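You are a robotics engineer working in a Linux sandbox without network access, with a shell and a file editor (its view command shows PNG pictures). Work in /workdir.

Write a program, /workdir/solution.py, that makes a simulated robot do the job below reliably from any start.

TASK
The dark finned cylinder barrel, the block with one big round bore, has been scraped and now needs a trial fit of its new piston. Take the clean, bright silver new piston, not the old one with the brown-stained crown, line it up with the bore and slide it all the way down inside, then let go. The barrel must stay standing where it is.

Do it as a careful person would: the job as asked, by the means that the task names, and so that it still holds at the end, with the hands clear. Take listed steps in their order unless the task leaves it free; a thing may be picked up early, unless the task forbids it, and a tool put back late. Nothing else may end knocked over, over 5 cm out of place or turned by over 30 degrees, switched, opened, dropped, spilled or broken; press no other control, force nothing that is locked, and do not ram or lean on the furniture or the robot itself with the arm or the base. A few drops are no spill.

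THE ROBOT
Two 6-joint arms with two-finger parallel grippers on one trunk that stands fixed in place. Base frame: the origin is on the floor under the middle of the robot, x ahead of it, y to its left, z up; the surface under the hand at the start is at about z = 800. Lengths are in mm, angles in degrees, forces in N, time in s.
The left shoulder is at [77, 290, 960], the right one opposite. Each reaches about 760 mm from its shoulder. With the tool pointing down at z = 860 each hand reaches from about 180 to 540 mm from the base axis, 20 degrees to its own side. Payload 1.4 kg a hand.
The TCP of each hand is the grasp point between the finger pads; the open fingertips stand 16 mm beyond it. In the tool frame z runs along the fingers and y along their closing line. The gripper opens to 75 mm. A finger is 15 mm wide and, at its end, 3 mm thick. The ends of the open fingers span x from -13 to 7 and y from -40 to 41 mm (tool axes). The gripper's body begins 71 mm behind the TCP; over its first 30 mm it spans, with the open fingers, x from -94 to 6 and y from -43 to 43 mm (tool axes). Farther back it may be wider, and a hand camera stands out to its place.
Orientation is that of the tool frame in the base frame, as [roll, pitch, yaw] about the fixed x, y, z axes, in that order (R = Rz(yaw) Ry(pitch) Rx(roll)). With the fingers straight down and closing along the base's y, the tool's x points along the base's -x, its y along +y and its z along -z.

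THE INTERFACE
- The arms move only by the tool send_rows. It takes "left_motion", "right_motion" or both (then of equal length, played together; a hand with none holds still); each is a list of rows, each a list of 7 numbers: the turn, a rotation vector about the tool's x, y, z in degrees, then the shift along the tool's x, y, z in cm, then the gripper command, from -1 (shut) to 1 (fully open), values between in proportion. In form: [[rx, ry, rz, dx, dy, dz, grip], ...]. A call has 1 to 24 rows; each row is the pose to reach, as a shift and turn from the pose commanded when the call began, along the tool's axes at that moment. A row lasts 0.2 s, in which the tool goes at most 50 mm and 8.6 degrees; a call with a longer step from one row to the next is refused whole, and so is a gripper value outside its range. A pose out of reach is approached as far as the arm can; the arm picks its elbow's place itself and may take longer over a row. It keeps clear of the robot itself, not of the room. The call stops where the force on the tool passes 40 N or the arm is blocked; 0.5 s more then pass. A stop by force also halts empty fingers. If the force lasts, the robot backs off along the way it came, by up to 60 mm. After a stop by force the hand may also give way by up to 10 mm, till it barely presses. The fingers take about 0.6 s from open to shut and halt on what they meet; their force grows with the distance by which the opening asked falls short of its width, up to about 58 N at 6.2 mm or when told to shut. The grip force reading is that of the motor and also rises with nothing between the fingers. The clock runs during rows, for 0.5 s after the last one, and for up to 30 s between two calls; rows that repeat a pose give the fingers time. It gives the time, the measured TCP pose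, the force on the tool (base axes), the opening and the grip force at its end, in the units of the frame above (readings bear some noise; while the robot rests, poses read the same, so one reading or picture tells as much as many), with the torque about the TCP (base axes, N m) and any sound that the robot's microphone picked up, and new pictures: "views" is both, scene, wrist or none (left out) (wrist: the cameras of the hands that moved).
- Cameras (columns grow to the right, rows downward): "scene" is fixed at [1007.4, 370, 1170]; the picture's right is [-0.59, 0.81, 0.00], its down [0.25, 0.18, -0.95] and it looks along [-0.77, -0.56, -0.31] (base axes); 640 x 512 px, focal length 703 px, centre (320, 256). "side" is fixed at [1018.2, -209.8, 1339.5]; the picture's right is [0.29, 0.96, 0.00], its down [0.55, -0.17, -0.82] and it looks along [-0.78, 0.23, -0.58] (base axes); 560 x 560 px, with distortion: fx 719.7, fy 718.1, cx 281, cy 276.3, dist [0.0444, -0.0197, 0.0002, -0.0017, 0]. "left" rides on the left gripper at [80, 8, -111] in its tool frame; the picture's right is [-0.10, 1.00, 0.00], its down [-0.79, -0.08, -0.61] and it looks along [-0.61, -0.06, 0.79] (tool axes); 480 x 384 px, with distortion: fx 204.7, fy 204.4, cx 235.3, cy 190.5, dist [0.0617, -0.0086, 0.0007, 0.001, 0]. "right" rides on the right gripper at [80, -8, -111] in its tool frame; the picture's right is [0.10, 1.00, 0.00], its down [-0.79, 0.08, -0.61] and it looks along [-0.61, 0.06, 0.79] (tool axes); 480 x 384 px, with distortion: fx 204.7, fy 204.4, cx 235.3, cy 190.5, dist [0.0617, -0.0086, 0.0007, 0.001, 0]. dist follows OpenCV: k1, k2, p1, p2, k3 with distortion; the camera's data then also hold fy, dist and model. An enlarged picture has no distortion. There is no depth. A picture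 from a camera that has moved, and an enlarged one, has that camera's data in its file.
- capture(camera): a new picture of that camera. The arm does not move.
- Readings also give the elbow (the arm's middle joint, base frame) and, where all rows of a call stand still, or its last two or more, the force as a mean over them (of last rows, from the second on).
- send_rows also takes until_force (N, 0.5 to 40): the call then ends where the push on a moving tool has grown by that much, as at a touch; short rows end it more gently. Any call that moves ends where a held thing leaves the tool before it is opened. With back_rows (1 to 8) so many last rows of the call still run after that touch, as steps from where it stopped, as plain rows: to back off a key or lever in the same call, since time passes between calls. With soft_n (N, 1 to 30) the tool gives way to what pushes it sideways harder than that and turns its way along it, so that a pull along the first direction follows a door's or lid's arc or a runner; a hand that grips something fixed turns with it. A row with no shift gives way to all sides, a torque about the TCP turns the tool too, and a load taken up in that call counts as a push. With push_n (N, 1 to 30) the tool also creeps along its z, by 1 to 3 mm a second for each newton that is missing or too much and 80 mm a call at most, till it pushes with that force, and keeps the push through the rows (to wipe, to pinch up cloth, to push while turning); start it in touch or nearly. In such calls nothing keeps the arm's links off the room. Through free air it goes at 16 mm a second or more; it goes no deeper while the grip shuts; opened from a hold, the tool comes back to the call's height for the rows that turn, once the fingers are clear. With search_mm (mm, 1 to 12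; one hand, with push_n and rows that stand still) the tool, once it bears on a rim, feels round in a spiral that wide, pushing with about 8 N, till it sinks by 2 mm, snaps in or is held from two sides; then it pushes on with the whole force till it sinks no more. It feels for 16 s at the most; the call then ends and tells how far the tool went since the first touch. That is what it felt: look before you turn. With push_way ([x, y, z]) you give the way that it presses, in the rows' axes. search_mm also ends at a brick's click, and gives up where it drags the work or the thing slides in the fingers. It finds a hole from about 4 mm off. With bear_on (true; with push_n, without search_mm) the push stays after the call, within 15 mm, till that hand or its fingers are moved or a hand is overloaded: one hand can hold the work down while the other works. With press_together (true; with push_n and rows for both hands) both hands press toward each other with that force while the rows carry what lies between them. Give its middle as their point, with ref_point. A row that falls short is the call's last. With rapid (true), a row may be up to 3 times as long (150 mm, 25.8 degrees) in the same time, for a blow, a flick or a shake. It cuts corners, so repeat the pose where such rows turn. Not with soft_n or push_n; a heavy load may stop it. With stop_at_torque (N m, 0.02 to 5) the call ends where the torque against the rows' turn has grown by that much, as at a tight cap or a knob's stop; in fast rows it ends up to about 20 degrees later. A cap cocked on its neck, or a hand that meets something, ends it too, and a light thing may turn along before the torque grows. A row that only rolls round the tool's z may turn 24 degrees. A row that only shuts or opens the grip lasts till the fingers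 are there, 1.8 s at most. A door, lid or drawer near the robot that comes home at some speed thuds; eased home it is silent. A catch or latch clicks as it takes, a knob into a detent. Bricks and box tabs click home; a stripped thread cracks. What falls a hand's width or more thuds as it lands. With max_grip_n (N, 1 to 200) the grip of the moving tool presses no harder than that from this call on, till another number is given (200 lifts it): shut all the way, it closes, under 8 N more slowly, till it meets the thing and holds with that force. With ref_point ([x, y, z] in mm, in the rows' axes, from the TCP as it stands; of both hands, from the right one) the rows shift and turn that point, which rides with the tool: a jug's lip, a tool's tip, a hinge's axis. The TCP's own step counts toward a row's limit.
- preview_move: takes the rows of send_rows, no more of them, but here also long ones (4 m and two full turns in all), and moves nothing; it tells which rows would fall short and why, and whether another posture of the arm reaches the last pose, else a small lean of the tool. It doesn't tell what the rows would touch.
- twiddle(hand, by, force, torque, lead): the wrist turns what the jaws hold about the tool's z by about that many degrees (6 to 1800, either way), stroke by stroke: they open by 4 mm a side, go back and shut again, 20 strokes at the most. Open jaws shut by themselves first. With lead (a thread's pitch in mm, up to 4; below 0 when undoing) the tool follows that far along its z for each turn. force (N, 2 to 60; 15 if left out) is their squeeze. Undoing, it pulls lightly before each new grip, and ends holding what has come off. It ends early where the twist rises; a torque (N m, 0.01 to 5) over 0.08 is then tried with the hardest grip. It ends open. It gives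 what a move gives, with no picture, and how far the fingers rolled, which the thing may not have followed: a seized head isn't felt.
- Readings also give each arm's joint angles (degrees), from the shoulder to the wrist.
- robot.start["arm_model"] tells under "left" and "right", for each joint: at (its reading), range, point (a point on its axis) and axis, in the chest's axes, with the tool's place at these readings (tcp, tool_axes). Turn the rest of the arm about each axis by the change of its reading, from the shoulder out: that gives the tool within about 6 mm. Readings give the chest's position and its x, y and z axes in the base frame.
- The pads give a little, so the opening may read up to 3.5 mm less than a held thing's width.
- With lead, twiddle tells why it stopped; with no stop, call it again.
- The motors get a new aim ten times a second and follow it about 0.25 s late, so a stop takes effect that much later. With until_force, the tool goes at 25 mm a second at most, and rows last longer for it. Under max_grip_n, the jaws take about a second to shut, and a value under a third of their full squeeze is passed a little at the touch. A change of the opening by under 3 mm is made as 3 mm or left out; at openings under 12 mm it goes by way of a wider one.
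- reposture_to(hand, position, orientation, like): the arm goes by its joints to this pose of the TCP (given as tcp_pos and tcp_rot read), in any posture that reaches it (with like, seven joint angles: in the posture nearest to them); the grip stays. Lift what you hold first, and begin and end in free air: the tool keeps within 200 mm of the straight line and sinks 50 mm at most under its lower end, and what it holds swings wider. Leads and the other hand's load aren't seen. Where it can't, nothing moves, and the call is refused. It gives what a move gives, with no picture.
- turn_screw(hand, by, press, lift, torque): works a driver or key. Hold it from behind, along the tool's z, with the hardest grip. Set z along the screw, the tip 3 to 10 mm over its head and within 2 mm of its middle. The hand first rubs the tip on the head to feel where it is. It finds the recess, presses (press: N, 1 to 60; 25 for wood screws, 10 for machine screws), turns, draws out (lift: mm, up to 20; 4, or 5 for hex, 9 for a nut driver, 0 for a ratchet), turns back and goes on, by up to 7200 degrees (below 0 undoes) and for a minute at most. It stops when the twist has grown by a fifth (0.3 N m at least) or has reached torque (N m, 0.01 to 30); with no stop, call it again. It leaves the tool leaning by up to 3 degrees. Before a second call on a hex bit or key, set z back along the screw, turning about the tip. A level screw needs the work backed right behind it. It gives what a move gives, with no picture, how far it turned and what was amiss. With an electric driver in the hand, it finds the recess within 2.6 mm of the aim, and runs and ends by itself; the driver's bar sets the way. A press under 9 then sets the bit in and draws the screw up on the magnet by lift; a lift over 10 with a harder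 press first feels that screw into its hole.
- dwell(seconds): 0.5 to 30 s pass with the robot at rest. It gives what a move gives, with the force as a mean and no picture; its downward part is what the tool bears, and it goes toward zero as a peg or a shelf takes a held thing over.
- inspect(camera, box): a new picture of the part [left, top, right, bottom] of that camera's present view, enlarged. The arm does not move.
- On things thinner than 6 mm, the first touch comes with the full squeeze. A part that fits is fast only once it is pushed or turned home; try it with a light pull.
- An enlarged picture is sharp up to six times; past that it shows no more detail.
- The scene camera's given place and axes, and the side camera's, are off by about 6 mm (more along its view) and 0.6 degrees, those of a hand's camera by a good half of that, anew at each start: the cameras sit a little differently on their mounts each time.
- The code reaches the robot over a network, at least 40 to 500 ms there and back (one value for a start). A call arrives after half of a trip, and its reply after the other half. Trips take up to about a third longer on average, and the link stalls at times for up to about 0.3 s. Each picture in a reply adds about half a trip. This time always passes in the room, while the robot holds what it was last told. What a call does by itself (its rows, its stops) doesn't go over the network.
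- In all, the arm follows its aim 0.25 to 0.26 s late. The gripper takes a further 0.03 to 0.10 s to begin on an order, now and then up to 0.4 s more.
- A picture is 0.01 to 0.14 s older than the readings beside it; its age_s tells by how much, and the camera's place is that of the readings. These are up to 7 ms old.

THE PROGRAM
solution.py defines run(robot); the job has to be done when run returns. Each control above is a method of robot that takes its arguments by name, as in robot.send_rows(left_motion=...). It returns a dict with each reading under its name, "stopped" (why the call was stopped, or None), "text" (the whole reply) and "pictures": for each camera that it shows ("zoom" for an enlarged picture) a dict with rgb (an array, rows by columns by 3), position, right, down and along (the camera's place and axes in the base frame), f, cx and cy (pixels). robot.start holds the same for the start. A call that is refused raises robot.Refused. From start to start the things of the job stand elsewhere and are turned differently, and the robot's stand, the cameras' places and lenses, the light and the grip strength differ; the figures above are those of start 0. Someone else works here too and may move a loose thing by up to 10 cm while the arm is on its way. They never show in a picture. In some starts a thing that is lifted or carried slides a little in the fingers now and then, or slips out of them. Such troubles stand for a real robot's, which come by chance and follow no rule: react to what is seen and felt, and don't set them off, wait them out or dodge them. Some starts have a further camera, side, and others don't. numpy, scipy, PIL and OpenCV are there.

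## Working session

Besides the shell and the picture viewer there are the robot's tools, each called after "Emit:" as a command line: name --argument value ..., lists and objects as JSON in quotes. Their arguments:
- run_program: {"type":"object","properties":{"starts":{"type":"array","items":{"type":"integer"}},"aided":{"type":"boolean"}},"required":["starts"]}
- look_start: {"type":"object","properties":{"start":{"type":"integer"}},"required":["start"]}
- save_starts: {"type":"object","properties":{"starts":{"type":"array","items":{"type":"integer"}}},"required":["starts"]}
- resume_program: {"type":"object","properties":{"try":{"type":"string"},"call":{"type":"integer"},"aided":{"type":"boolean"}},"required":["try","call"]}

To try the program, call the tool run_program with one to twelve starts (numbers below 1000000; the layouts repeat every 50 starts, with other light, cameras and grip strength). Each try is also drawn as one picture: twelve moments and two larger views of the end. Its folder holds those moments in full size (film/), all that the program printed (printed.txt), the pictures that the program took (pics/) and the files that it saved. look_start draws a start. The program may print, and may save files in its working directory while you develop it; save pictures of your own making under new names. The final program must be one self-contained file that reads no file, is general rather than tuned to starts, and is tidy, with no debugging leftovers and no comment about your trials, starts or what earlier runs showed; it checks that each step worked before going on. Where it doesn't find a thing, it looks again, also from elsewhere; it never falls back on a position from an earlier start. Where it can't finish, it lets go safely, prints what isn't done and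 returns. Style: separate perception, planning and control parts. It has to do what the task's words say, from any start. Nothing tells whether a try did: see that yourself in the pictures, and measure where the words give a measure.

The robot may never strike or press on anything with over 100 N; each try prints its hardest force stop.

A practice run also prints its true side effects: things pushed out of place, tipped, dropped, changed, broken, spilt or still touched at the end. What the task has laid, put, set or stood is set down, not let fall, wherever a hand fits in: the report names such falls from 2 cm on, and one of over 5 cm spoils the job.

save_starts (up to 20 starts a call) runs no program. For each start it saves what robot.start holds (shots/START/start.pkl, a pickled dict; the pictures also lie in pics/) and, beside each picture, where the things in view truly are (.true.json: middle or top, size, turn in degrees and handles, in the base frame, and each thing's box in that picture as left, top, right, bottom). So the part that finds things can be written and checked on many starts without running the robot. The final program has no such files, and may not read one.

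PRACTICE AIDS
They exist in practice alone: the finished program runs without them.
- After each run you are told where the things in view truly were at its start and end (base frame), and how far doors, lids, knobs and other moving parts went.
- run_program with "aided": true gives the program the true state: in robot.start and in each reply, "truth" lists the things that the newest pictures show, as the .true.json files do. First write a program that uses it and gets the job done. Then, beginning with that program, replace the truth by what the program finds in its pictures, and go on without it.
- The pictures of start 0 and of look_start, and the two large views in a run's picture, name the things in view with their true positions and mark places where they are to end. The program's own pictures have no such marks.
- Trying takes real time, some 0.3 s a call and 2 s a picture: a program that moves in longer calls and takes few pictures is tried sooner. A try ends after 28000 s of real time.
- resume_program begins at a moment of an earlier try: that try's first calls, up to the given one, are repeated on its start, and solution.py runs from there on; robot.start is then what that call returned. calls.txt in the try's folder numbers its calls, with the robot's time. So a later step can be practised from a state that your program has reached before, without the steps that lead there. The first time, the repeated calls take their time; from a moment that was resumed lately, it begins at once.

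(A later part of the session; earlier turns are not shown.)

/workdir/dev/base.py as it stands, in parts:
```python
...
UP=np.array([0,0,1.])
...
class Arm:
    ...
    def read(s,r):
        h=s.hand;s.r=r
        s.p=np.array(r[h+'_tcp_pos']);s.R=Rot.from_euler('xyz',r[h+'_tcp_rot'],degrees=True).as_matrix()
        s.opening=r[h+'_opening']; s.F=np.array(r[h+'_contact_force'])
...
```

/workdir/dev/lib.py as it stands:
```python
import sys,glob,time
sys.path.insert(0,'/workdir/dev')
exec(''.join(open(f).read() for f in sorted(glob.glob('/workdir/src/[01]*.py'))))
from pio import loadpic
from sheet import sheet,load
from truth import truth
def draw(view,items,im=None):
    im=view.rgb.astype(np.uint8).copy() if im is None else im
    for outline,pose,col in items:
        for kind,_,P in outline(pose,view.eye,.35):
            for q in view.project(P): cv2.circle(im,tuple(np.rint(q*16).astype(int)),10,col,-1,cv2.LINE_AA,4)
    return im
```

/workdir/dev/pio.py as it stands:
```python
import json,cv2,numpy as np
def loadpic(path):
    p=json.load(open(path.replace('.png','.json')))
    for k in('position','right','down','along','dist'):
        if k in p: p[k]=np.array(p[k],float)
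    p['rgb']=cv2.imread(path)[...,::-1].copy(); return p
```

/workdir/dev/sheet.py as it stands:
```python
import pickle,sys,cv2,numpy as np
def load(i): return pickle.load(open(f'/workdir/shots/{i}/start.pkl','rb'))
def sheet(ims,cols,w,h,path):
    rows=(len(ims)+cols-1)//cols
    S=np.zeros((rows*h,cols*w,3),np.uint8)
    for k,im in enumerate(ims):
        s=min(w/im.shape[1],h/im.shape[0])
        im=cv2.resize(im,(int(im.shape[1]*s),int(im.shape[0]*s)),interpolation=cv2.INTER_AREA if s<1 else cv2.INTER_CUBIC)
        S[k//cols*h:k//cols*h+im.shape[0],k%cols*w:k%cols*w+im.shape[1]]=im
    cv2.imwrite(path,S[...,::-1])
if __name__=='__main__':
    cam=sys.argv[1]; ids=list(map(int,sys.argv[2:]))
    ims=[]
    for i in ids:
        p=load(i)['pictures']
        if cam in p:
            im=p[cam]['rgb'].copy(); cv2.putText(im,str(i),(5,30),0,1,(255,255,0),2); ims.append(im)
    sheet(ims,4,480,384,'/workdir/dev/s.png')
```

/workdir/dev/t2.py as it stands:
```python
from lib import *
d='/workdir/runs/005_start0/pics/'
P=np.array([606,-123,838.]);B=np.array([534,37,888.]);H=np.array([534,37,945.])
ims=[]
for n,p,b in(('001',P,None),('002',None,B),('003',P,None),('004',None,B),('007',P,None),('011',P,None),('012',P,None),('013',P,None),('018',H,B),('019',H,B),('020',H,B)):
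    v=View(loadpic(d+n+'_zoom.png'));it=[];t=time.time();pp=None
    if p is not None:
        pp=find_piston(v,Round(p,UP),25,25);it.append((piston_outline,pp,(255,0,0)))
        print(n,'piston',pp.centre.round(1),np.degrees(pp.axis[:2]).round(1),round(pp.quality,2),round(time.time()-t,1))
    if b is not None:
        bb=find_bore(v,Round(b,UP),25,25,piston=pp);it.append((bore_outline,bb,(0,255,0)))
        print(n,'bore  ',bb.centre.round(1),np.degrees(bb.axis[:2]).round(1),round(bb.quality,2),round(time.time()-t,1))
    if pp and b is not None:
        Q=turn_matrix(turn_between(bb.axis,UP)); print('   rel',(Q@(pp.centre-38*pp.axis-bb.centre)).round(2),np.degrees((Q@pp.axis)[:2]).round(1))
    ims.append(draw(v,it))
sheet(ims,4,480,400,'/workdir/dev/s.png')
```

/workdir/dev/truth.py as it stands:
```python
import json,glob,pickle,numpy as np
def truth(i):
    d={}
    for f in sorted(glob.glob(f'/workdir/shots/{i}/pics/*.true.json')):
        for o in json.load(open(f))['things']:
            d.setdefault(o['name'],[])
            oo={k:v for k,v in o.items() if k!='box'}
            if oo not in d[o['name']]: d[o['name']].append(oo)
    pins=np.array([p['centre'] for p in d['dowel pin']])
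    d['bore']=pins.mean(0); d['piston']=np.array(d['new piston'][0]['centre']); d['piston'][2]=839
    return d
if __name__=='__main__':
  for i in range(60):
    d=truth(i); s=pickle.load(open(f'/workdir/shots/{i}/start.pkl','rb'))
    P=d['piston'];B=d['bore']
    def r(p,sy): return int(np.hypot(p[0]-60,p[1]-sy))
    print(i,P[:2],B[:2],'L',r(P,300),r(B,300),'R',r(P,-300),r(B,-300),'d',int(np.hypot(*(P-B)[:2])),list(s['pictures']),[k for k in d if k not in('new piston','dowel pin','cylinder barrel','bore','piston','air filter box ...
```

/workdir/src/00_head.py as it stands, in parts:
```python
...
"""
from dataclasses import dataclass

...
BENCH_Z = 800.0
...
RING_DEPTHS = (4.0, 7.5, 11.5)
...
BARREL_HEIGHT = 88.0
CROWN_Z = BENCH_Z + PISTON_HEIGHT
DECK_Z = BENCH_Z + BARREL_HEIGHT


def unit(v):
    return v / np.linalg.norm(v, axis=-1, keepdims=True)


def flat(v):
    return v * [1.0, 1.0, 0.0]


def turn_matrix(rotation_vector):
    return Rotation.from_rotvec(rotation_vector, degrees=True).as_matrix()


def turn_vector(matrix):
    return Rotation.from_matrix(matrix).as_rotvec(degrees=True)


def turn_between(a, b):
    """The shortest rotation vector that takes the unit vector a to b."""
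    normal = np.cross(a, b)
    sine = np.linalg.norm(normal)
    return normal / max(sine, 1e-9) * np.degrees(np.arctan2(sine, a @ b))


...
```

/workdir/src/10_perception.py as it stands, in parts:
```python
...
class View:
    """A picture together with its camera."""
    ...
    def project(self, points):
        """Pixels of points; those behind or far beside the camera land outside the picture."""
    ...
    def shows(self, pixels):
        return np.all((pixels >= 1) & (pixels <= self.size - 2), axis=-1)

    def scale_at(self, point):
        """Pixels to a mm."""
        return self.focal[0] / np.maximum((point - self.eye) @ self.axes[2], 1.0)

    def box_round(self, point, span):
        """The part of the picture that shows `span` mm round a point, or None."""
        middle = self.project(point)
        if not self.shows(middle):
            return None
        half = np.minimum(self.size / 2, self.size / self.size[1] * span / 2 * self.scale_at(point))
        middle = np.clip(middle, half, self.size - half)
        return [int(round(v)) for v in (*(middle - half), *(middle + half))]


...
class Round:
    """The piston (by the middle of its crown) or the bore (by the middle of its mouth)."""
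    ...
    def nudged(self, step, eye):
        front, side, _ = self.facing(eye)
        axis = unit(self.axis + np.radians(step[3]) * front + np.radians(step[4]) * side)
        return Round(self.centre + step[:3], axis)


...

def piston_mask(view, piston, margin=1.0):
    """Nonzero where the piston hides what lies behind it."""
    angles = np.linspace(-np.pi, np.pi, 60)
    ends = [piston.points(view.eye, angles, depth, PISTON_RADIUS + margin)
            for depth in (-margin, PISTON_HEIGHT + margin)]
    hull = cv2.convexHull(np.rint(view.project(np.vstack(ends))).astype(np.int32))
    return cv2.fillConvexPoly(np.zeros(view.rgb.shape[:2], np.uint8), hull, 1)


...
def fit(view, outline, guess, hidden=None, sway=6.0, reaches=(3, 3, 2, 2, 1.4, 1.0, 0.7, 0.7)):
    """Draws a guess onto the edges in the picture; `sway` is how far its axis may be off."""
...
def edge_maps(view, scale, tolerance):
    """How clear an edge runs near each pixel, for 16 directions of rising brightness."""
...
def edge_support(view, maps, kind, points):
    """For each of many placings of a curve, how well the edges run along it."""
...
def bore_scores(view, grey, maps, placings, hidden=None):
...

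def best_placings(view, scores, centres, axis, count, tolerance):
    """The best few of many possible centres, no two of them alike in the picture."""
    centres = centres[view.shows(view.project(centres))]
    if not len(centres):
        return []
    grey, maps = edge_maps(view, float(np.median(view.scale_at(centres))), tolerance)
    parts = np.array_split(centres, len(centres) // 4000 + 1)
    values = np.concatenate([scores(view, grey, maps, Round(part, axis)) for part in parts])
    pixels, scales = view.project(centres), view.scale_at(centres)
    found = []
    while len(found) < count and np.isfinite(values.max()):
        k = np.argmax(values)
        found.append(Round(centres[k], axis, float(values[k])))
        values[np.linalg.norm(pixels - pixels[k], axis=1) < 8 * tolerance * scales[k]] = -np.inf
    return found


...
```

View /workdir/dev/s.png

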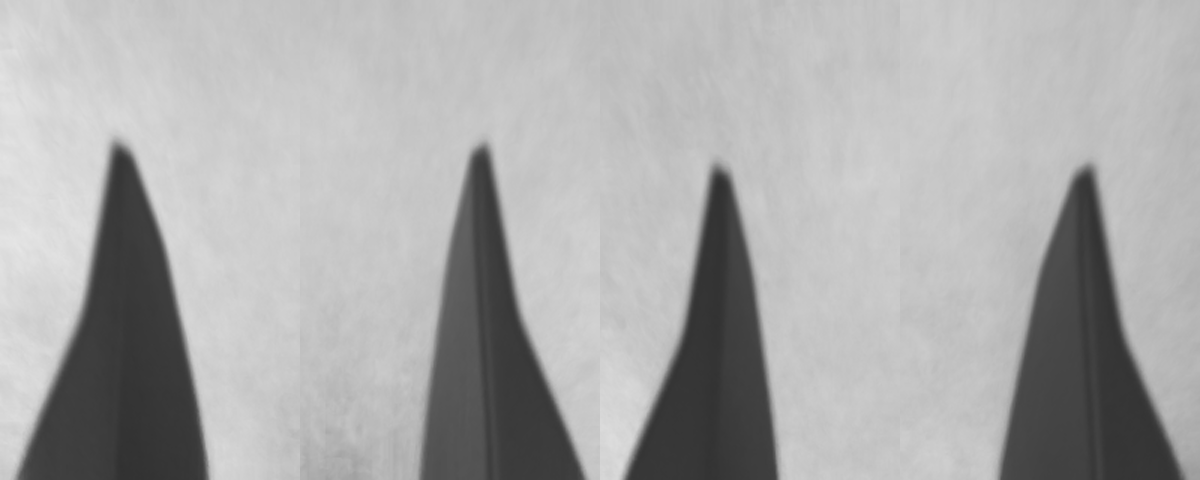

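```bash
cd /workdir; python3 - <<'E'
p='/workdir/src/10_perception.py'; s=open(p).read()
s=s.replace('''    def box_round(self''','''    def placed(self, eye, axes):
        """The same picture and lens with the camera at another place."""
        view = copy.copy(self)
        view.eye, view.axes = eye, axes
        return view

    def box_round(self''')
s=s.replace('''def piston_mask(''','''def finger_outline(rot, opening):
    """The outline of the fingertips as their own camera sees it, for a TCP given as a Round."""
    def outline(tcp, eye, density):
        curves = []
        for side in (-1, 1):
            for start, end in FINGER_EDGES:
                count = max(3, int(1.5 * density * np.linalg.norm(np.subtract(end, start))))
                edge = (np.linspace(start, end, count) + [0, opening / 2, 0]) * [1, side, 1]
                curves.append(("rim", 1.0, tcp.centre[..., None, :] + edge[::-side] @ rot.T))
        return curves
    return outline


def piston_mask(''')
old=s[s.index("def best_placings("):]
new='''class Placer:
    """Ranks many possible places of a thing by the edges in one picture."""

    def __init__(self, view, scores, near, tolerance):
        self.view, self.scores, self.tolerance = view, scores, tolerance
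        self.grey, self.maps = edge_maps(view, float(view.scale_at(near)), tolerance)

    def best(self, centres, axis, count):
        """The best few centres, no two of them alike in the picture."""
        view = self.view
        centres = centres[view.shows(view.project(centres))]
        if not len(centres):
            return []
        values = np.concatenate([self.scores(view, self.grey, self.maps, Round(part, axis))
                                 for part in np.array_split(centres, len(centres) // 4000 + 1)])
        pixels, scales = view.project(centres), view.scale_at(centres)
        found = []
        while len(found) < count and np.isfinite(values.max()):
            k = np.argmax(values)
            found.append(Round(centres[k], axis, float(values[k])))
            alike = np.linalg.norm(pixels - pixels[k], axis=1) < 8 * self.tolerance * scales[k]
            values[alike] = -np.inf
        return found


def bench_grid(height, step=2.5):
    x, y = np.meshgrid(np.arange(*WORK_X, step), np.arange(*WORK_Y, step))
    return np.column_stack([x.ravel(), y.ravel(), np.full(x.size, height)])


def sight_grid(view, centre, across, along, step=2.0, ratio=1.045):
    """Centres round a guess: `across` mm beside the line of sight, `along` mm on it."""
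    distance = np.linalg.norm(centre - view.eye)
    sight = (centre - view.eye) / distance
    side = unit(np.cross(sight, view.axes[1]))
    offsets = np.arange(-across, across + step / 2, step)
    a, b = (v.reshape(-1, 1) for v in np.meshgrid(offsets, offsets))
    rays = unit(distance * sight + a * side + b * np.cross(sight, side))
    count = int(round(along / distance / (ratio - 1)))
    return np.concatenate([view.eye + rays * distance * ratio ** k
                           for k in range(-count, count + 1)])


def best_of(fits):
    return max(fits, key=lambda found: found.quality)


def find(view, outline, scores, guess, spread, sway, hidden=None):
    """The best fit near a guess, sought ever more widely till one is good."""
    best = fit(view, outline, guess, hidden, sway)
    if best.quality > GOOD_FIT:
        return best
    placer = Placer(view, scores, guess.centre, 1.2)
    placings = placer.best(sight_grid(view, guess.centre, spread, spread), guess.axis, 3)
    best = best_of([best] + [fit(view, outline, placing, hidden, sway) for placing in placings])
    for placing in placings[:2]:
        if best.quality > GOOD_FIT:
            break
        nearby = sight_grid(view, placing.centre, 6, 0.06 * np.linalg.norm(guess.centre - view.eye))
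        leans = [guess.nudged([0, 0, 0, a * sway, b * sway], view.eye).axis
                 for a in (-0.7, 0, 0.7) for b in (-0.7, 0, 0.7)]
        leaning = [found for axis in leans for found in placer.best(nearby, axis, 1)]
        leaning.sort(key=lambda found: -found.quality)
        best = best_of([best] + [fit(view, outline, found, hidden, sway) for found in leaning[:3]])
    return best


def find_piston(view, guess, spread, sway):
    best = find(view, piston_outline, piston_scores, guess, spread, sway)
    ring_pitch = np.mean(np.diff(RING_DEPTHS)) * best.axis
    if best.quality < GOOD_FIT:
        shifted = [Round(best.centre + k * ring_pitch, best.axis) for k in (-1, 1)]
        best = best_of([best] + [fit(view, piston_outline, each, sway=sway) for each in shifted])
    return best


def find_bore(view, guess, spread, sway, piston=None):
    """A piston may hide a part of the bore."""
    hidden = None if piston is None else piston_mask(view, piston)
    return find(view, bore_outline, lambda *args: bore_scores(*args, hidden), guess, spread, sway,
                hidden)


def find_fingers(view, pos, rot, opening):
    """Where the TCP lies by the fingertips in the hand's own picture."""
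    outline = finger_outline(rot, opening)

    def scores(view, grey, maps, placings):
        return np.mean([edge_support(view, maps, kind, points)[0].mean(1)
                        for kind, _, points in outline(placings, view.eye, 0.3)], axis=0)

    centres = sight_grid(view, pos, 14, 18, step=1.0, ratio=1.015)
    placings = Placer(view, scores, pos, 0.5).best(centres, rot[:, 2], 2)
    return best_of([fit(view, outline, placing, reaches=(2, 1.4, 1.0, 0.7, 0.7))
                    for placing in placings])


'''
s=s.replace(old,new); open(p,'w').write(s)
p='/workdir/src/00_head.py'; s=open(p).read()
s=s.replace("from dataclasses","import copy\nfrom dataclasses")
s=s.replace('''DECK_Z = BENCH_Z + BARREL_HEIGHT
''','''DECK_Z = BENCH_Z + BARREL_HEIGHT
WORK_X, WORK_Y = (330.0, 820.0), (-380.0, 380.0)    # the part of the bench that is searched

# A fingertip's outline in tool axes, y counted from the pad's face.
FINGER_EDGES = (((5.3, 6.5, -4.0), (5.3, 3.3, 15.0)),
                ((5.3, 2.8, 16.0), (5.3, 0.8, 16.0)),
                ((3.0, 0.0, 15.8), (-3.8, 0.0, 14.4)),
                ((-4.5, 0.0, 14.0), (-14.0, 0.0, 5.0)))

GOOD_FIT = 0.58
FAIR_FIT = 0.42
''')
open(p,'w').write(s)
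E
cat > dev/t4.py <<'E'
from lib import *
def toolframe(s,h): return np.array(s[h+'_tcp_pos']),Rotation.from_euler('xyz',s[h+'_tcp_rot'],degrees=True).as_matrix()
ims=[]
for h in('left','right'):
    E=[]
    for i in range(60):
        s=load(i);v=View(s['pictures'][h]);p,R=toolframe(s,h);t=time.time()
        f=find_fingers(v,p,R,s[h+'_opening']); E.append([*((f.centre-p)@R),f.quality])
        if i<4 or f.quality<.4: ims.append(draw(v,[(finger_outline(R,75),f,(255,0,0))])[140:220,150:330])
    E=np.array(E); print(h,E.mean(0).round(2),E.std(0).round(2),np.sort(E[:,3]).round(2)[:12],time.time()-t)
sheet(ims[:16],4,450,200,'s.png')
E
cd dev; python3 t4.py; sed -i 's/,25,25/,25,7/' t2.py; cp s.png s1.png; python3 t2.py
```

```text
left [-1.89 -0.42  1.73  0.03] [14.78  8.05 11.07  0.02] [0.01 0.01 0.01 0.01 0.01 0.01 0.02 0.02 0.02 0.02 0.02 0.02] 0.555070161819458
right [-0.41  0.62  0.45  0.03] [1.237e+01 7.910e+00 1.230e+01 1.000e-02] [0.01 0.02 0.02 0.02 0.02 0.02 0.02 0.02 0.02 0.02 0.02 0.02] 0.5412173271179199
001 piston [ 617.7 -127.3  848.1] [-0.2  0.4] 0.73 1.0
002 bore   [540.4  28.2 893.8] [-0.6  0.2] 0.74 0.5
003 piston [ 607.5 -119.3  845. ] [-0.  -0.2] 0.76 1.0
004 bore   [532.1  41.6 891.3] [ 0.  -0.2] 0.8 0.0
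007 piston [ 606.  -132.7  828.7] [1.7 5.8] 0.75 0.8
011 piston [ 608.  -129.7  831.9] [0.3 5.4] 0.72 1.2
012 piston [ 618.4 -126.7  848.5] [-0.5  0.3] 0.71 1.0
013 piston [ 607.4 -119.3  845. ] [-0.  -0.2] 0.71 1.0
018 piston [531.3  35.6 934.2] [-0.4  0.4] 0.68 0.7
018 bore   [542.2  24.7 883.2] [-0.3  5.9] 0.71 1.0
   rel [-10.53   9.2   14.07] [-0.2 -5.5]
019 piston [536.4  39.6 948.1] [-0.4 -5. ] 0.63 1.2
019 bore   [541.6  29.1 894.4] [-0.5  0.3] 0.72 1.6
   rel [-4.77 13.73 15.92] [ 0.1 -5.3]
020 piston [527.2  46.2 946.2] [-0.4 -5.5] 0.57 2.5
020 bore   [532.7  41.3 891.7] [-0.1 -0. ] 0.84 2.5
   rel [-5.18  8.64 16.7 ] [-0.4 -5.5]
```

View /workdir/dev/s1.png

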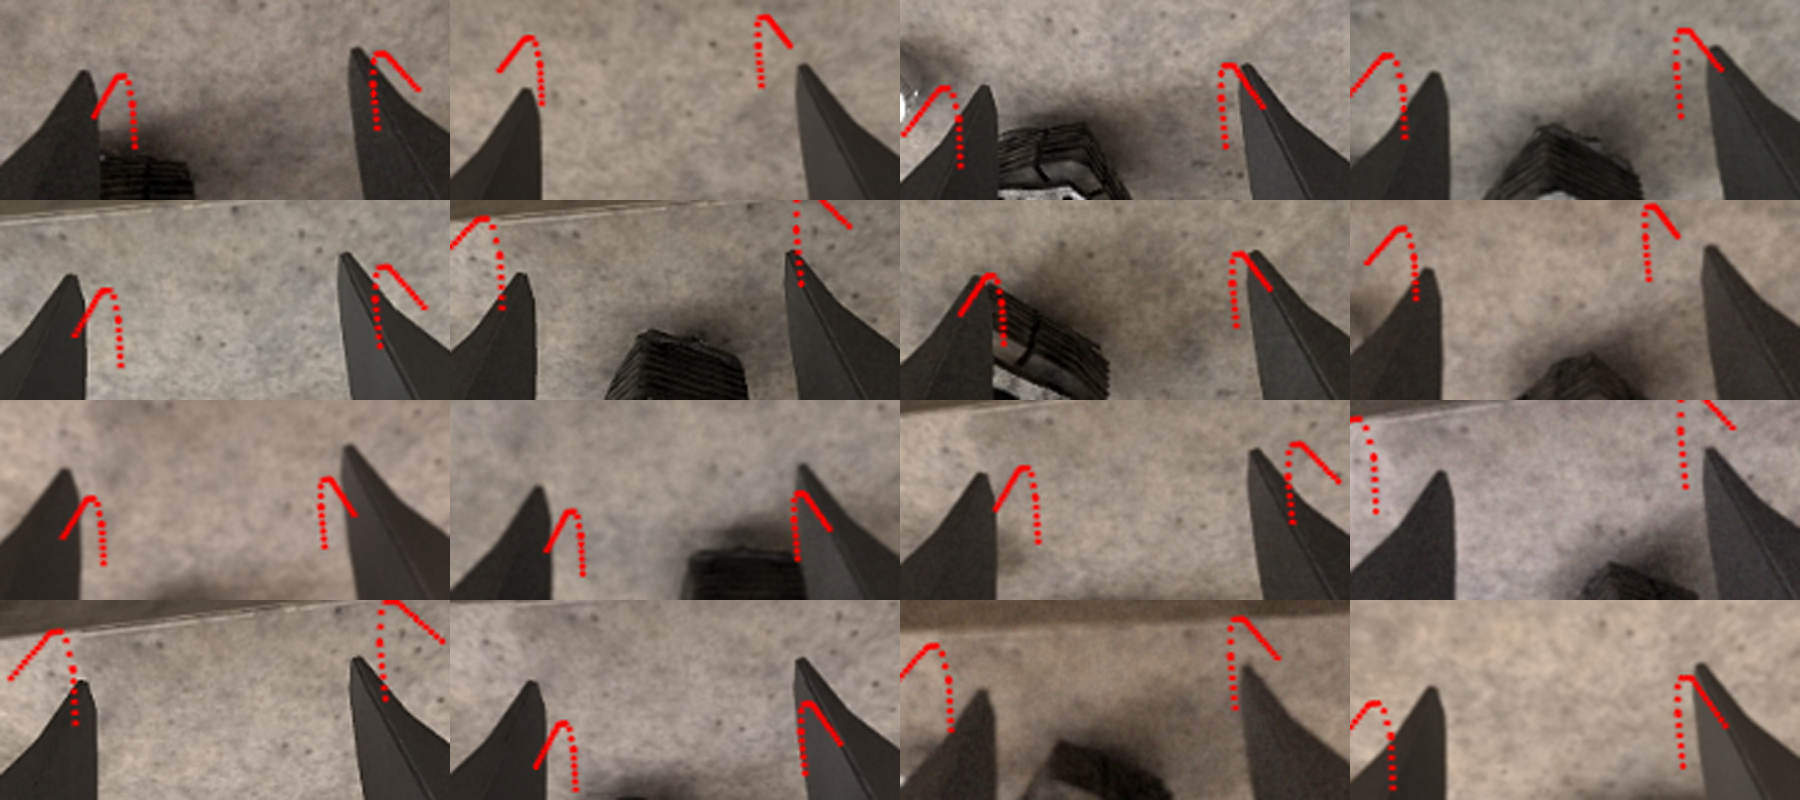

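```bash
cd /workdir/dev; sed -i 's/edge\[::-side\]/edge[::side]/' ../src/10_perception.py; python3 t4.py
```

```text
left [0.43 0.14 0.32 0.58] [3.05 2.11 3.21 0.05] [0.42 0.42 0.48 0.48 0.51 0.51 0.51 0.52 0.52 0.52 0.52 0.53] 0.4983386993408203
right [ 0.23 -0.1  -1.1   0.58] [2.7  2.17 3.91 0.09] [0.11 0.29 0.43 0.44 0.48 0.49 0.49 0.51 0.53 0.53 0.54 0.55] 0.48186707496643066
```

View /workdir/dev/s.png

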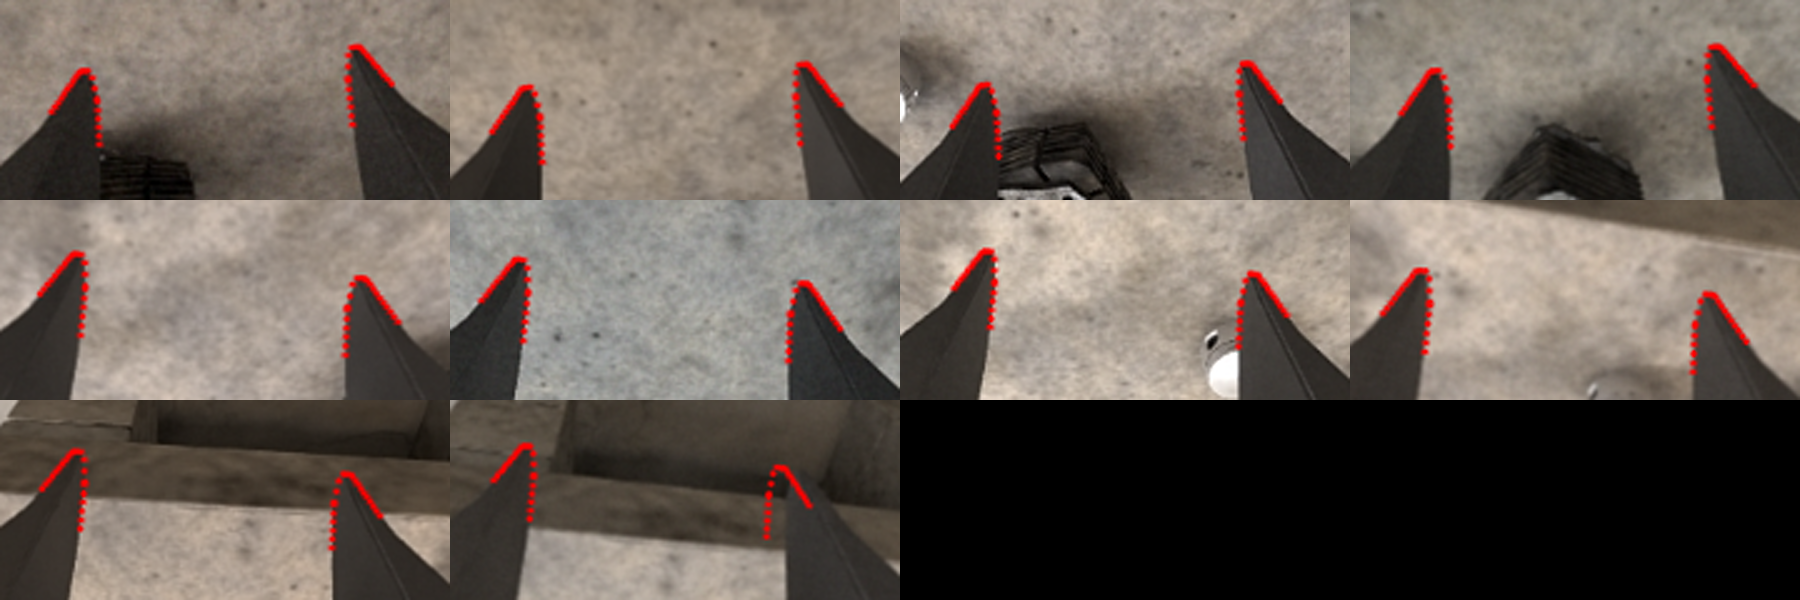

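```bash
cd /workdir; cat > src/20_planning.py <<'E'
# ------------------------------------------------------------------ planning

TIP_CORNER = np.array([5.3, 0.0, 16.0])     # the fingertips' lowest corner, in tool axes
GRIP_DEPTH = 16.0                           # how far that corner lies under the crown
GRIP_BEYOND = 2.5                           # and how far past the piston's axis
HOVER_GAP = 22.0                            # between the skirt and the deck on arrival
TRAVEL_Z = 965.0
BARREL_REACH = 72.0                         # the fins' farthest corner from the bore's axis
HAND_HULL = np.array([[x, side * y, z] for side in (-1, 1) for x, y, z in
                      ((5, 42, 16), (5, 50, -20), (5, 68, -55), (-40, 68, -60), (95, 25, -115))])


def tool_rot(azimuth, tilt):
    """Fingers leaning `tilt` from straight down toward `azimuth`, closing level."""
    return Rotation.from_euler("xyz", [180.0, tilt, azimuth + 180.0], degrees=True).as_matrix()


def grip_pos(crown, rot):
    """Where the TCP is while the fingers hold an upright piston with its crown at that place."""
    return crown + GRIP_BEYOND * unit(flat(rot[:, 2])) - GRIP_DEPTH * UP - rot @ TIP_CORNER


def standoff(rot):
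    """From the grip back to the place from which the hand looks at the piston."""
    return 55.0 * UP - 45.0 * unit(flat(rot[:, 2]))


def hover_crown(bore):
    return bore + (PISTON_HEIGHT + HOVER_GAP) * UP


class ArmModel:
    """An arm's kinematics."""

    def __init__(self, start, name):
        model = start["arm_model"][name]
        chest, axes = np.array(start["chest position"]), np.array(start["chest axes"])
        joints = [k for k, axis in enumerate(model["axis"]) if any(axis)]
        self.zero = np.array(model["at"])[joints]
        self.limits = np.array(model["range"])[joints].T
        self.points = chest + np.array(model["point"])[joints] @ axes
        self.axes = unit(np.array(model["axis"])[joints] @ axes)
        self.pos = chest + np.array(model["tcp"]) @ axes
        self.rot = (np.array(model["tool_axes"]) @ axes).T

    def azimuth(self, point):
        away = point - self.points[0]
        return np.degrees(np.arctan2(away[1], away[0]))

    def forward(self, angles):
        """The tool's place and axes, and their change per degree of each joint."""
        rot, shift, points, axes = np.eye(3), np.zeros(3), [], []
        for point, axis, turn in zip(self.points, self.axes,
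                                     turn_matrix(self.axes * (angles - self.zero)[:, None])):
            points.append(rot @ point + shift)
            axes.append(rot @ axis)
            shift, rot = shift + rot @ (point - turn @ point), rot @ turn
        pos = rot @ self.pos + shift
        return pos, rot @ self.rot, np.hstack([np.radians(np.cross(axes, pos - points)), axes]).T

    def elbow_bend(self, pos, rot):
        """How far the elbow is bent at that pose; None if the pose is out of reach."""
        angles = self.zero
        for _ in range(40):
            at_pos, at_rot, slopes = self.forward(angles)
            miss = np.r_[pos - at_pos, turn_vector(rot @ at_rot.T)]
            if np.abs(miss).max() < 0.3:
                return angles[2]
            step = np.linalg.solve(slopes.T @ slopes + 1e-3 * np.eye(6), slopes.T @ miss)
            angles = np.clip(angles + step / max(1.0, np.abs(step).max() / 20), *self.limits)
        return None


@dataclass
class Plan:
    hand: str
    tilt: float
    azimuth: float
    cost: float

    @property
    def rot(self):
        return tool_rot(self.azimuth, self.tilt)


def barrel_clearance(crown, rot, bore):
    """The least room between the barrel and the hand as it comes in to grip."""
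    hull = grip_pos(crown, rot) + HAND_HULL @ rot.T
    hull = np.vstack([hull + share * standoff(rot) for share in (0.0, 0.5, 1.0)])
    beside = np.linalg.norm(flat(hull - bore), axis=1) - BARREL_REACH
    return np.maximum(beside, hull[:, 2] - DECK_Z - 10).min()


def reach_cost(model, crown, rot):
    bend = model.elbow_bend(grip_pos(crown, rot), rot)
    return np.inf if bend is None else max(0.0, 35.0 - bend) ** 2 / 25


def plan_grip(models, crown, bore):
    """The hand and the lean of its fingers that best serve both the grip and the fitting."""
    plans = []
    for name, model in models.items():
        for tilt in np.arange(40.0, 63.0, 2.0):
            cost = (tilt - 40) + reach_cost(model, hover_crown(bore),
                                            tool_rot(model.azimuth(bore), tilt))
            for swing in (0, -12, 12, -24, 24, -36, 36):
                if cost + abs(swing) / 3 >= min([plan.cost for plan in plans], default=np.inf):
                    break
                azimuth = model.azimuth(crown) + swing
                rot = tool_rot(azimuth, tilt)
                crowding = max(0.0, 20.0 - barrel_clearance(crown, rot, bore)) ** 2 / 15
                plans.append(Plan(name, tilt, azimuth,
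                                  cost + abs(swing) / 3 + crowding + reach_cost(model, crown, rot)))
    return min((plan for plan in plans if np.isfinite(plan.cost)), key=lambda plan: plan.cost,
               default=None)


E
cat > dev/t5.py <<'E'
from lib import *
exec(open('/workdir/src/20_planning.py').read())
for i in range(50):
    s=load(i);T=truth(i);M={n:ArmModel(s,n) for n in('left','right')};t=time.time()
    P=T['piston'].astype(float);P[2]=CROWN_Z;B=T['bore']
    p=plan_grip(M,P,B);m=M[p.hand];Rb=tool_rot(m.azimuth(B),p.tilt)
    print(i,p.hand,p.tilt,round(p.azimuth-m.azimuth(P)),round(p.cost),'bend',round(m.elbow_bend(grip_pos(P,p.rot),p.rot)),round(m.elbow_bend(grip_pos(hover_crown(B),Rb),Rb)),'clear',round(barrel_clearance(P,p.rot,B)),round(time.time()-t,1),end=' || ' if i%2==0 else '\n')
print(tool_rot(0,0).round(2),tool_rot(90,45).round(2))
E
cd dev; python3 t5.py
```

```text
0 right 40.0 0 0 bend 77 56 clear 35 1.0 || 1 left 40.0 0 0 bend 88 55 clear 84 0.2
2 left 40.0 0 2 bend 120 100 clear 15 0.1 || 3 right 40.0 0 0 bend 104 33 clear 47 0.1
4 right 58.0 0 18 bend 100 33 clear 174 1.9 || 5 right 54.0 0 15 bend 30 72 clear 63 3.2
6 left 40.0 0 0 bend 75 98 clear 34 0.1 || 7 left 40.0 0 0 bend 102 93 clear 46 0.1
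8 right 40.0 0 5 bend 82 47 clear 11 0.8 || 9 left 48.0 0 8 bend 33 94 clear 139 0.8
10 left 42.0 0 5 bend 84 35 clear 13 0.1 || 11 right 40.0 0 0 bend 83 51 clear 195 1.9
12 right 48.0 0 10 bend 95 28 clear 102 0.7 || 13 right 40.0 0 0 bend 124 64 clear 106 0.2
14 right 40.0 0 0 bend 101 54 clear 18 0.4 || 15 left 40.0 0 0 bend 53 68 clear 111 0.3
16 left 40.0 0 0 bend 52 82 clear 63 0.2 || 17 left 40.0 0 0 bend 104 55 clear 38 0.1
18 left 40.0 0 0 bend 76 51 clear 121 0.3 || 19 left 50.0 0 12 bend 29 85 clear 48 1.0
20 right 40.0 0 0 bend 120 86 clear 87 0.1 || 21 right 42.0 0 2 bend 98 32 clear 55 0.3
22 left 42.0 0 2 bend 44 35 clear 54 0.2 || 23 left 54.0 0 14 bend 38 112 clear 140 1.0
24 right 58.0 0 18 bend 49 36 clear 19 1.9 || 25 right 54.0 0 15 bend 30 75 clear 116 3.0
26 right 52.0 12 31 bend 50 30 clear 5 1.5 || 27 left 40.0 0 0 bend 65 43 clear 55 0.1
28 right 40.0 0 0 bend 65 37 clear 108 1.5 || 29 left 44.0 0 6 bend 28 53 clear 63 0.4
30 right 44.0 0 5 bend 108 30 clear 90 0.5 || 31 left 42.0 12 6 bend 33 92 clear 21 0.3
32 right 40.0 0 0 bend 95 46 clear 174 2.0 || 33 left 62.0 0 22 bend 36 104 clear 20 1.3
34 left 40.0 0 0 bend 99 54 clear 70 0.1 || 35 left 40.0 0 0 bend 60 106 clear 31 0.1
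36 left 40.0 0 0 bend 101 104 clear 69 0.3 || 37 right 40.0 0 0 bend 93 53 clear 100 0.4
38 right 40.0 0 0 bend 58 53 clear 129 1.1 || 39 left 42.0 0 2 bend 32 109 clear 57 0.3
40 left 40.0 0 0 bend 41 92 clear 85 0.1 || 41 left 40.0 0 0 bend 104 102 clear 74 0.2
42 right 40.0 0 0 bend 55 48 clear 43 0.3 || 43 left 40.0 0 0 bend 78 94 clear 24 0.1
44 right 40.0 0 0 bend 102 62 clear 71 0.1 || 45 left 40.0 0 0 bend 82 53 clear 62 0.1
46 left 44.0 0 4 bend 73 33 clear 36 0.2 || 47 left 40.0 24 10 bend 84 107 clear 15 0.2
48 right 50.0 0 10 bend 101 39 clear 35 0.2 || 49 left 40.0 0 0 bend 43 83 clear 38 0.1
[[-1.  0.  0.]
 [ 0.  1.  0.]
 [ 0.  0. -1.]] [[-0.   -1.    0.  ]
 [-0.71  0.    0.71]
 [-0.71  0.   -0.71]]
```

```bash
cd /workdir; cat > src/30_hand.py <<'E'
# ------------------------------------------------------------------- control

OPENING = 75.0
GRIP_FORCE = 35.0


class Hand:
    """One arm with its gripper and camera.

    The tool truly leans some degrees from where it is read. `lean` holds what the camera has
    shown of that, and `rot` is the tool's orientation corrected by it.
    """

    def __init__(self, robot, name):
        self.robot, self.name = robot, name
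        self.model = ArmModel(robot.start, name)
        self.lean = np.eye(3)
        self.grip = 1.0
        self.read(robot.start)
        self.aim_pos, self.aim_rot = self.pos, self.read_rot
        camera = View(robot.start["pictures"][name])
        self.camera = camera.placed((camera.eye - self.pos) @ self.rot, camera.axes @ self.rot)
        self.camera_quality = 0.0

    @property
    def rot(self):
        return self.read_rot @ self.lean

    def read(self, reply):
        self.pos = np.array(reply[self.name + "_tcp_pos"], float)
        self.read_rot = Rotation.from_euler("xyz", reply[self.name + "_tcp_rot"],
                                            degrees=True).as_matrix()
        self.opening = reply[self.name + "_opening"]
        self.force = np.array(reply[self.name + "_contact_force"], float)

    def send(self, steps, **options):
        """Plays (shift, turn) steps, given in base axes from the present aim."""
        rows = [[*(turn @ self.aim_rot), *(shift @ self.aim_rot / 10), self.grip]
                for shift, turn in steps]
        reply = self.robot.send_rows(**{self.name + "_motion": np.array(rows).tolist()}, **options)
        self.read(reply)
        shift, turn = steps[-1]
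        if reply["stopped"] or "push_n" in options:
            self.aim_pos, self.aim_rot = self.pos, self.read_rot
        else:
            self.aim_pos, self.aim_rot = self.aim_pos + shift, turn_matrix(turn) @ self.aim_rot
        return reply

    def move_by(self, shift, turn=np.zeros(3), stride=12.0, **options):
        count = int(np.ceil(max(np.linalg.norm(shift) / stride, np.linalg.norm(turn) / 6, 1)))
        shares = np.linspace(0, 1, min(count, 24) + 1)[1:]
        return self.send([(shift * share, turn * share) for share in shares], **options)

    def travel(self, pos, rot, stride=32.0):
        """A long move; says whether it ran through."""
        turn = turn_vector(rot @ self.lean.T @ self.aim_rot.T)
        return not self.move_by(pos - self.aim_pos, turn, stride)["stopped"]

    def settle(self, pos, rot, tolerance=2.0, tries=3):
        """Corrects by the readings till the tool is there."""
        for _ in range(tries):
            shift, turn = pos - self.pos, turn_vector(rot @ self.rot.T)
            if np.linalg.norm(shift) < tolerance and np.linalg.norm(turn) < 1.0:
                break
            self.move_by(shift, turn)

    def set_opening(self, opening):
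        self.grip = 2 * opening / OPENING - 1
        return self.send([(np.zeros(3), np.zeros(3))] * 2, max_grip_n=GRIP_FORCE)

    def mounted(self, view):
        return view.placed(self.pos + self.rot @ self.camera.eye, self.camera.axes @ self.rot.T)

    def picture(self):
        return self.mounted(View(self.robot.capture(camera=self.name)["pictures"][self.name]))

    def close_up(self, point, span):
        box = self.mounted(self.camera).box_round(point, span)
        if box is None:
            return None
        reply = self.robot.inspect(camera=self.name, box=box)
        self.read(reply)
        return self.mounted(View(reply["pictures"]["zoom"]))

    def calibrate_camera(self):
        """Corrects the camera's place on the hand by where it sees the open fingertips."""
        if self.camera_quality < FAIR_FIT:
            view = self.close_up(self.pos + self.rot @ TIP_CORNER, 95)
            tcp = find_fingers(view, self.pos, self.rot, self.opening)
            log('fingers', ((tcp.centre - self.pos) @ self.rot).round(1), round(tcp.quality, 2))
            if tcp.quality > max(self.camera_quality, 0.25):
                self.camera.eye = self.camera.eye - (tcp.centre - self.pos) @ self.rot
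                self.camera_quality = tcp.quality

    def level_by(self, upright, *others):
        """Corrects the lean by a thing known to be upright; gives the things corrected too."""
        turn = turn_matrix(turn_between(upright.axis, UP))
        self.lean = self.read_rot.T @ turn @ self.rot
        return [Round(self.pos + turn @ (thing.centre - self.pos), turn @ thing.axis, thing.quality)
                for thing in (upright, *others)]

    def to_tool(self, thing):
        return Round((thing.centre - self.pos) @ self.rot, thing.axis @ self.rot, thing.quality)

    def from_tool(self, thing):
        return Round(self.pos + self.rot @ thing.centre, self.rot @ thing.axis, thing.quality)


E
cat > dev/e4.py <<'E'
import time
def log(*a): print(*a)
def fmt(t): return f'{t.centre.round(1)} {np.degrees(t.axis[:2]).round(1)} q{t.quality:.2f}'
SAVED=[]
def keep(tag,view,**kw):
    import pickle
    SAVED.append(dict(tag=tag,rgb=view.rgb.astype(np.uint8),eye=view.eye,axes=view.axes,focal=view.focal,middle=view.middle,lens=view.lens,
        **{k:((v.centre,v.axis,v.quality) if isinstance(v,Round) else v) for k,v in kw.items()}))
def dump():
    import pickle; pickle.dump(SAVED,open('views.pkl','wb'))
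def tell(robot,cam='scene'):
    r=robot.capture(camera=cam)
    for o in r.get('truth',[]):
        if o['name'] in('new piston','cylinder barrel'): print('   truth',o['name'],o['centre'],'tilt',o['tilt'],'yaw',o['yaw'])
def survey(robot,scores,finder,height,tag):
    out=[]
    for cam in('side','scene'):
        if cam not in robot.start['pictures']: continue
        view=View(robot.start['pictures'][cam])
        for pl in Placer(view,scores,np.array([570,0,height]),1.5).best(bench_grid(height),UP,3):
            z=View(robot.inspect(camera=cam,box=view.box_round(pl.centre-(15*UP if height<850 else 0),100))['pictures']['zoom'])
            f=finder(z,pl,10,2); log(tag,cam,fmt(f)); keep('survey_'+tag+'_'+cam,z,**{tag:f})
            if f.quality>FAIR_FIT:
                ray=unit(f.centre-z.eye); out.append(f.centre+0.5*ray*(height-f.centre[2])/ray[2]); break
    p=out[0]; p[2]=height; return p
def upto_hover(robot):
    hands={n:Hand(robot,n) for n in('left','right')}
    P=survey(robot,piston_scores,find_piston,CROWN_Z,'piston'); B=survey(robot,bore_scores,find_bore,DECK_Z,'bore')
    plan=plan_grip({n:h.model for n,h in hands.items()},P,B); log(plan)
    h=hands[plan.hand]; o=hands['left' if plan.hand=='right' else 'right']
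    h.calibrate_camera()
    o.travel(np.array([250,420 if o.name=='left' else -420,1010.]),tool_rot(0,0))
    R=plan.rot; look=grip_pos(P,R)+standoff(R)
    over=look-60*unit(flat(R[:,2])); over[2]=TRAVEL_Z
    h.travel(over,R); h.travel(look,R,20); h.calibrate_camera()
    pis=Round(P,UP); spread,sway=35,7
    for stage in (1,.35,0,0,0):
        if stage!=1:
            h.settle(grip_pos(pis.centre,R)+stage*standoff(R),R,1.5 if stage==0 else 4)
        v=h.close_up(pis.centre-18*UP,70+2*spread); t=time.time(); pis=find_piston(v,pis,spread,sway); keep('approach',v,piston=pis)
        log('approach',stage,fmt(pis),round(time.time()-t,1)); pis,=h.level_by(pis); spread,sway=8,3
        err=grip_pos(pis.centre,R)-h.pos; log('   err',err.round(1),turn_vector(R@h.rot.T).round(1),'lean',turn_vector(h.lean).round(1))
        if stage==0 and np.linalg.norm(err)<2.5: break
    held=h.to_tool(pis); r=h.set_opening(0); log('opening',h.opening,r[h.name+'_finger_force'],'held',fmt(held))
    def see_held():
        g=h.from_tool(held); v=h.close_up(g.centre-18*UP,85); f=find_piston(v,g,8,4); keep('held',v,piston=f); return h.to_tool(f)
    held=see_held(); log('held',fmt(held))
    Rb=tool_rot(h.model.azimuth(B),plan.tilt); hov=grip_pos(hover_crown(B),Rb)
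    up=h.pos-30*unit(flat(R[:,2])); up[2]=TRAVEL_Z
    h.travel(up,R,20); held=see_held(); log('held',fmt(held))
    hov[2]=TRAVEL_Z; h.travel(hov,Rb)
    return h,held,Round(B,UP)
def measure(h,held,bore,spread=6,sway=3,tag='fit'):
    g=h.from_tool(held); v=h.close_up((g.centre+bore.centre)/2-4*UP,np.linalg.norm(g.centre-bore.centre)+45+2*spread); t=time.time()
    pis=find_piston(v,g,6,3); bore=find_bore(v,bore,spread,sway,pis); keep(tag,v,piston=pis,bore=bore)
    held=h.to_tool(pis); bore,pis=h.level_by(bore,pis)
    u=unit(flat(h.rot[:,2])); M=np.array([u,np.cross(UP,u),UP])
    off=pis.centre-PISTON_HEIGHT*pis.axis-bore.centre
    log(tag,'off uvz',(M@off).round(2),'tilt',np.degrees(M@pis.axis)[:2].round(1),f'q {pis.quality:.2f} {bore.quality:.2f} bore',bore.centre.round(1),'held',held.centre.round(1),'F',(M@h.force).round(0),round(time.time()-t,1))
    return held,bore,pis,off
def fixed_views(robot,bore,tag):
    for cam in('side','scene'):
        if cam not in robot.start['pictures']: continue
        view=View(robot.start['pictures'][cam]); b=[s['bore'] for s in SAVED if s['tag']=='survey_bore_'+cam][-1]
        z=View(robot.inspect(camera=cam,box=view.box_round(b[0]+20*UP,110))['pictures']['zoom']); keep(tag+'_'+cam,z,bore=b)
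def align(h,held,bore,gap,tries=5,tol=.6):
    for k in range(tries):
        held,bore,pis,off=measure(h,held,bore)
        turn=turn_between(pis.axis,UP); foot=pis.centre-PISTON_HEIGHT*pis.axis
        if np.linalg.norm(off[:2])<tol and np.linalg.norm(turn)<1 and abs(off[2]-gap)<4: break
        T=turn_matrix(turn); h.settle(bore.centre+gap*UP+T@(h.pos-foot),T@h.rot,tol,2)
    return held,bore,pis,off
E
cat > dev/m4.py <<'E'
def run(robot):
  try:
    h,held,bore=upto_hover(robot)
    held,bore,pis,off=measure(h,held,bore,30,4)
    held,bore,pis,off=align(h,held,bore,13,3,2)
    held,bore,pis,off=align(h,held,bore,5)
    fixed_views(robot,bore,'fit'); tell(robot)
    Z=np.zeros(3)
    for k in range(8):
        r=h.move_by(-4*UP,stride=2); held,bore,pis,off=measure(h,held,bore,tag='down')
        if off[2]<-14: break
    fixed_views(robot,bore,'down'); tell(robot)
    if off[2]<-5:
        r=h.set_opening(62); log([l for l in r['text'].split('\n') if not l.startswith(('left','right','chest'))]); tell(robot); robot.dwell(seconds=2); tell(robot)
        h.move_by(60*UP); tell(robot); fixed_views(robot,bore,'end')
  finally: dump()
E
cat src/*.py dev/e4.py dev/m4.py > solution.py
```

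```text
(no output)
```

Emit:
run_program --starts '[0]' --aided true

```text
start 0: the program crashed; ended at 9 s after 5 calls; force stops 0; side effects: none; picture: runs/008_start0/film.png
truly, at the start (base frame, mm): new piston middle [606.0, -123.0, 820.0], turned 175.0 degrees; dowel pin middle [505.0, 16.0, 888.0], turned 174.0 degrees; cylinder barrel middle [531.0, 28.0, 844.0], turned 174.0 degrees; dowel pin middle [563.0, 58.0, 888.0], turned 174.0 degrees; air filter box middle [684.0, 338.0, 843.0], turned -90.0 degrees
truly, at the end (base frame, mm): new piston middle [606.0, -123.0, 820.0], turned 175.0 degrees; dowel pin middle [505.0, 16.0, 888.0], turned 174.0 degrees; cylinder barrel middle [531.0, 28.0, 844.0], turned 174.0 degrees; dowel pin middle [563.0, 58.0, 888.0], turned 174.0 degrees; air filter box middle [684.0, 338.0, 843.0], turned -90.0 degrees
piston side [ 607.5 -119.3  845. ] [-0.  -0.2] q0.75
piston scene [ 618.1 -126.9  848.3] [-0.3  0.4] q0.72
bore side [532.8  41.2 891.9] [ 0.1 -0.2] q0.82
bore scene [541.4  28.9 894.3] [-0.5  0.3] q0.78
Plan(hand='right', tilt=np.float64(40.0), azimuth=np.float64(18.423574077764414), cost=np.float64(0.0))
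Traceback (most recent call last):
  File "solution.py", line 732, in run
    h,held,bore=upto_hover(robot)
                ~~~~~~~~~~^^^^^^^
  File "solution.py", line 688, in upto_hover
    h.calibrate_camera()
    ~~~~~~~~~~~~~~~~~~^^
  File "solution.py", line 637, in calibrate_camera
    view = self.close_up(self.pos + self.rot @ TIP_CORNER, 95)
  File "solution.py", line 631, in close_up
    self.read(reply)
    ~~~~~~~~~^^^^^^^
  File "solution.py", line 579, in read
    self.pos = np.array(reply[self.name + "_tcp_pos"], float)
                        ~~~~~^^^^^^^^^^^^^^^^^^^^^^^^
KeyError: 'right_tcp_pos'
```

```bash
cd /workdir; d=$(ls -d runs/* | tail -1); ls $d; cat $d/printed.txt
```

```text
calls.txt
film
film.png
pics
printed.txt
solution.py
views.pkl
piston side [ 607.5 -119.3  845. ] [-0.  -0.2] q0.75
piston scene [ 618.1 -126.9  848.3] [-0.3  0.4] q0.72
bore side [532.8  41.2 891.9] [ 0.1 -0.2] q0.82
bore scene [541.4  28.9 894.3] [-0.5  0.3] q0.78
Plan(hand='right', tilt=np.float64(40.0), azimuth=np.float64(18.423574077764414), cost=np.float64(0.0))
Traceback (most recent call last):
  File "solution.py", line 732, in run
    h,held,bore=upto_hover(robot)
                ~~~~~~~~~~^^^^^^^
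  File "solution.py", line 688, in upto_hover
    h.calibrate_camera()
    ~~~~~~~~~~~~~~~~~~^^
  File "solution.py", line 637, in calibrate_camera
    view = self.close_up(self.pos + self.rot @ TIP_CORNER, 95)
  File "solution.py", line 631, in close_up
    self.read(reply)
    ~~~~~~~~~^^^^^^^
  File "solution.py", line 579, in read
    self.pos = np.array(reply[self.name + "_tcp_pos"], float)
                        ~~~~~^^^^^^^^^^^^^^^^^^^^^^^^
KeyError: 'right_tcp_pos'
```

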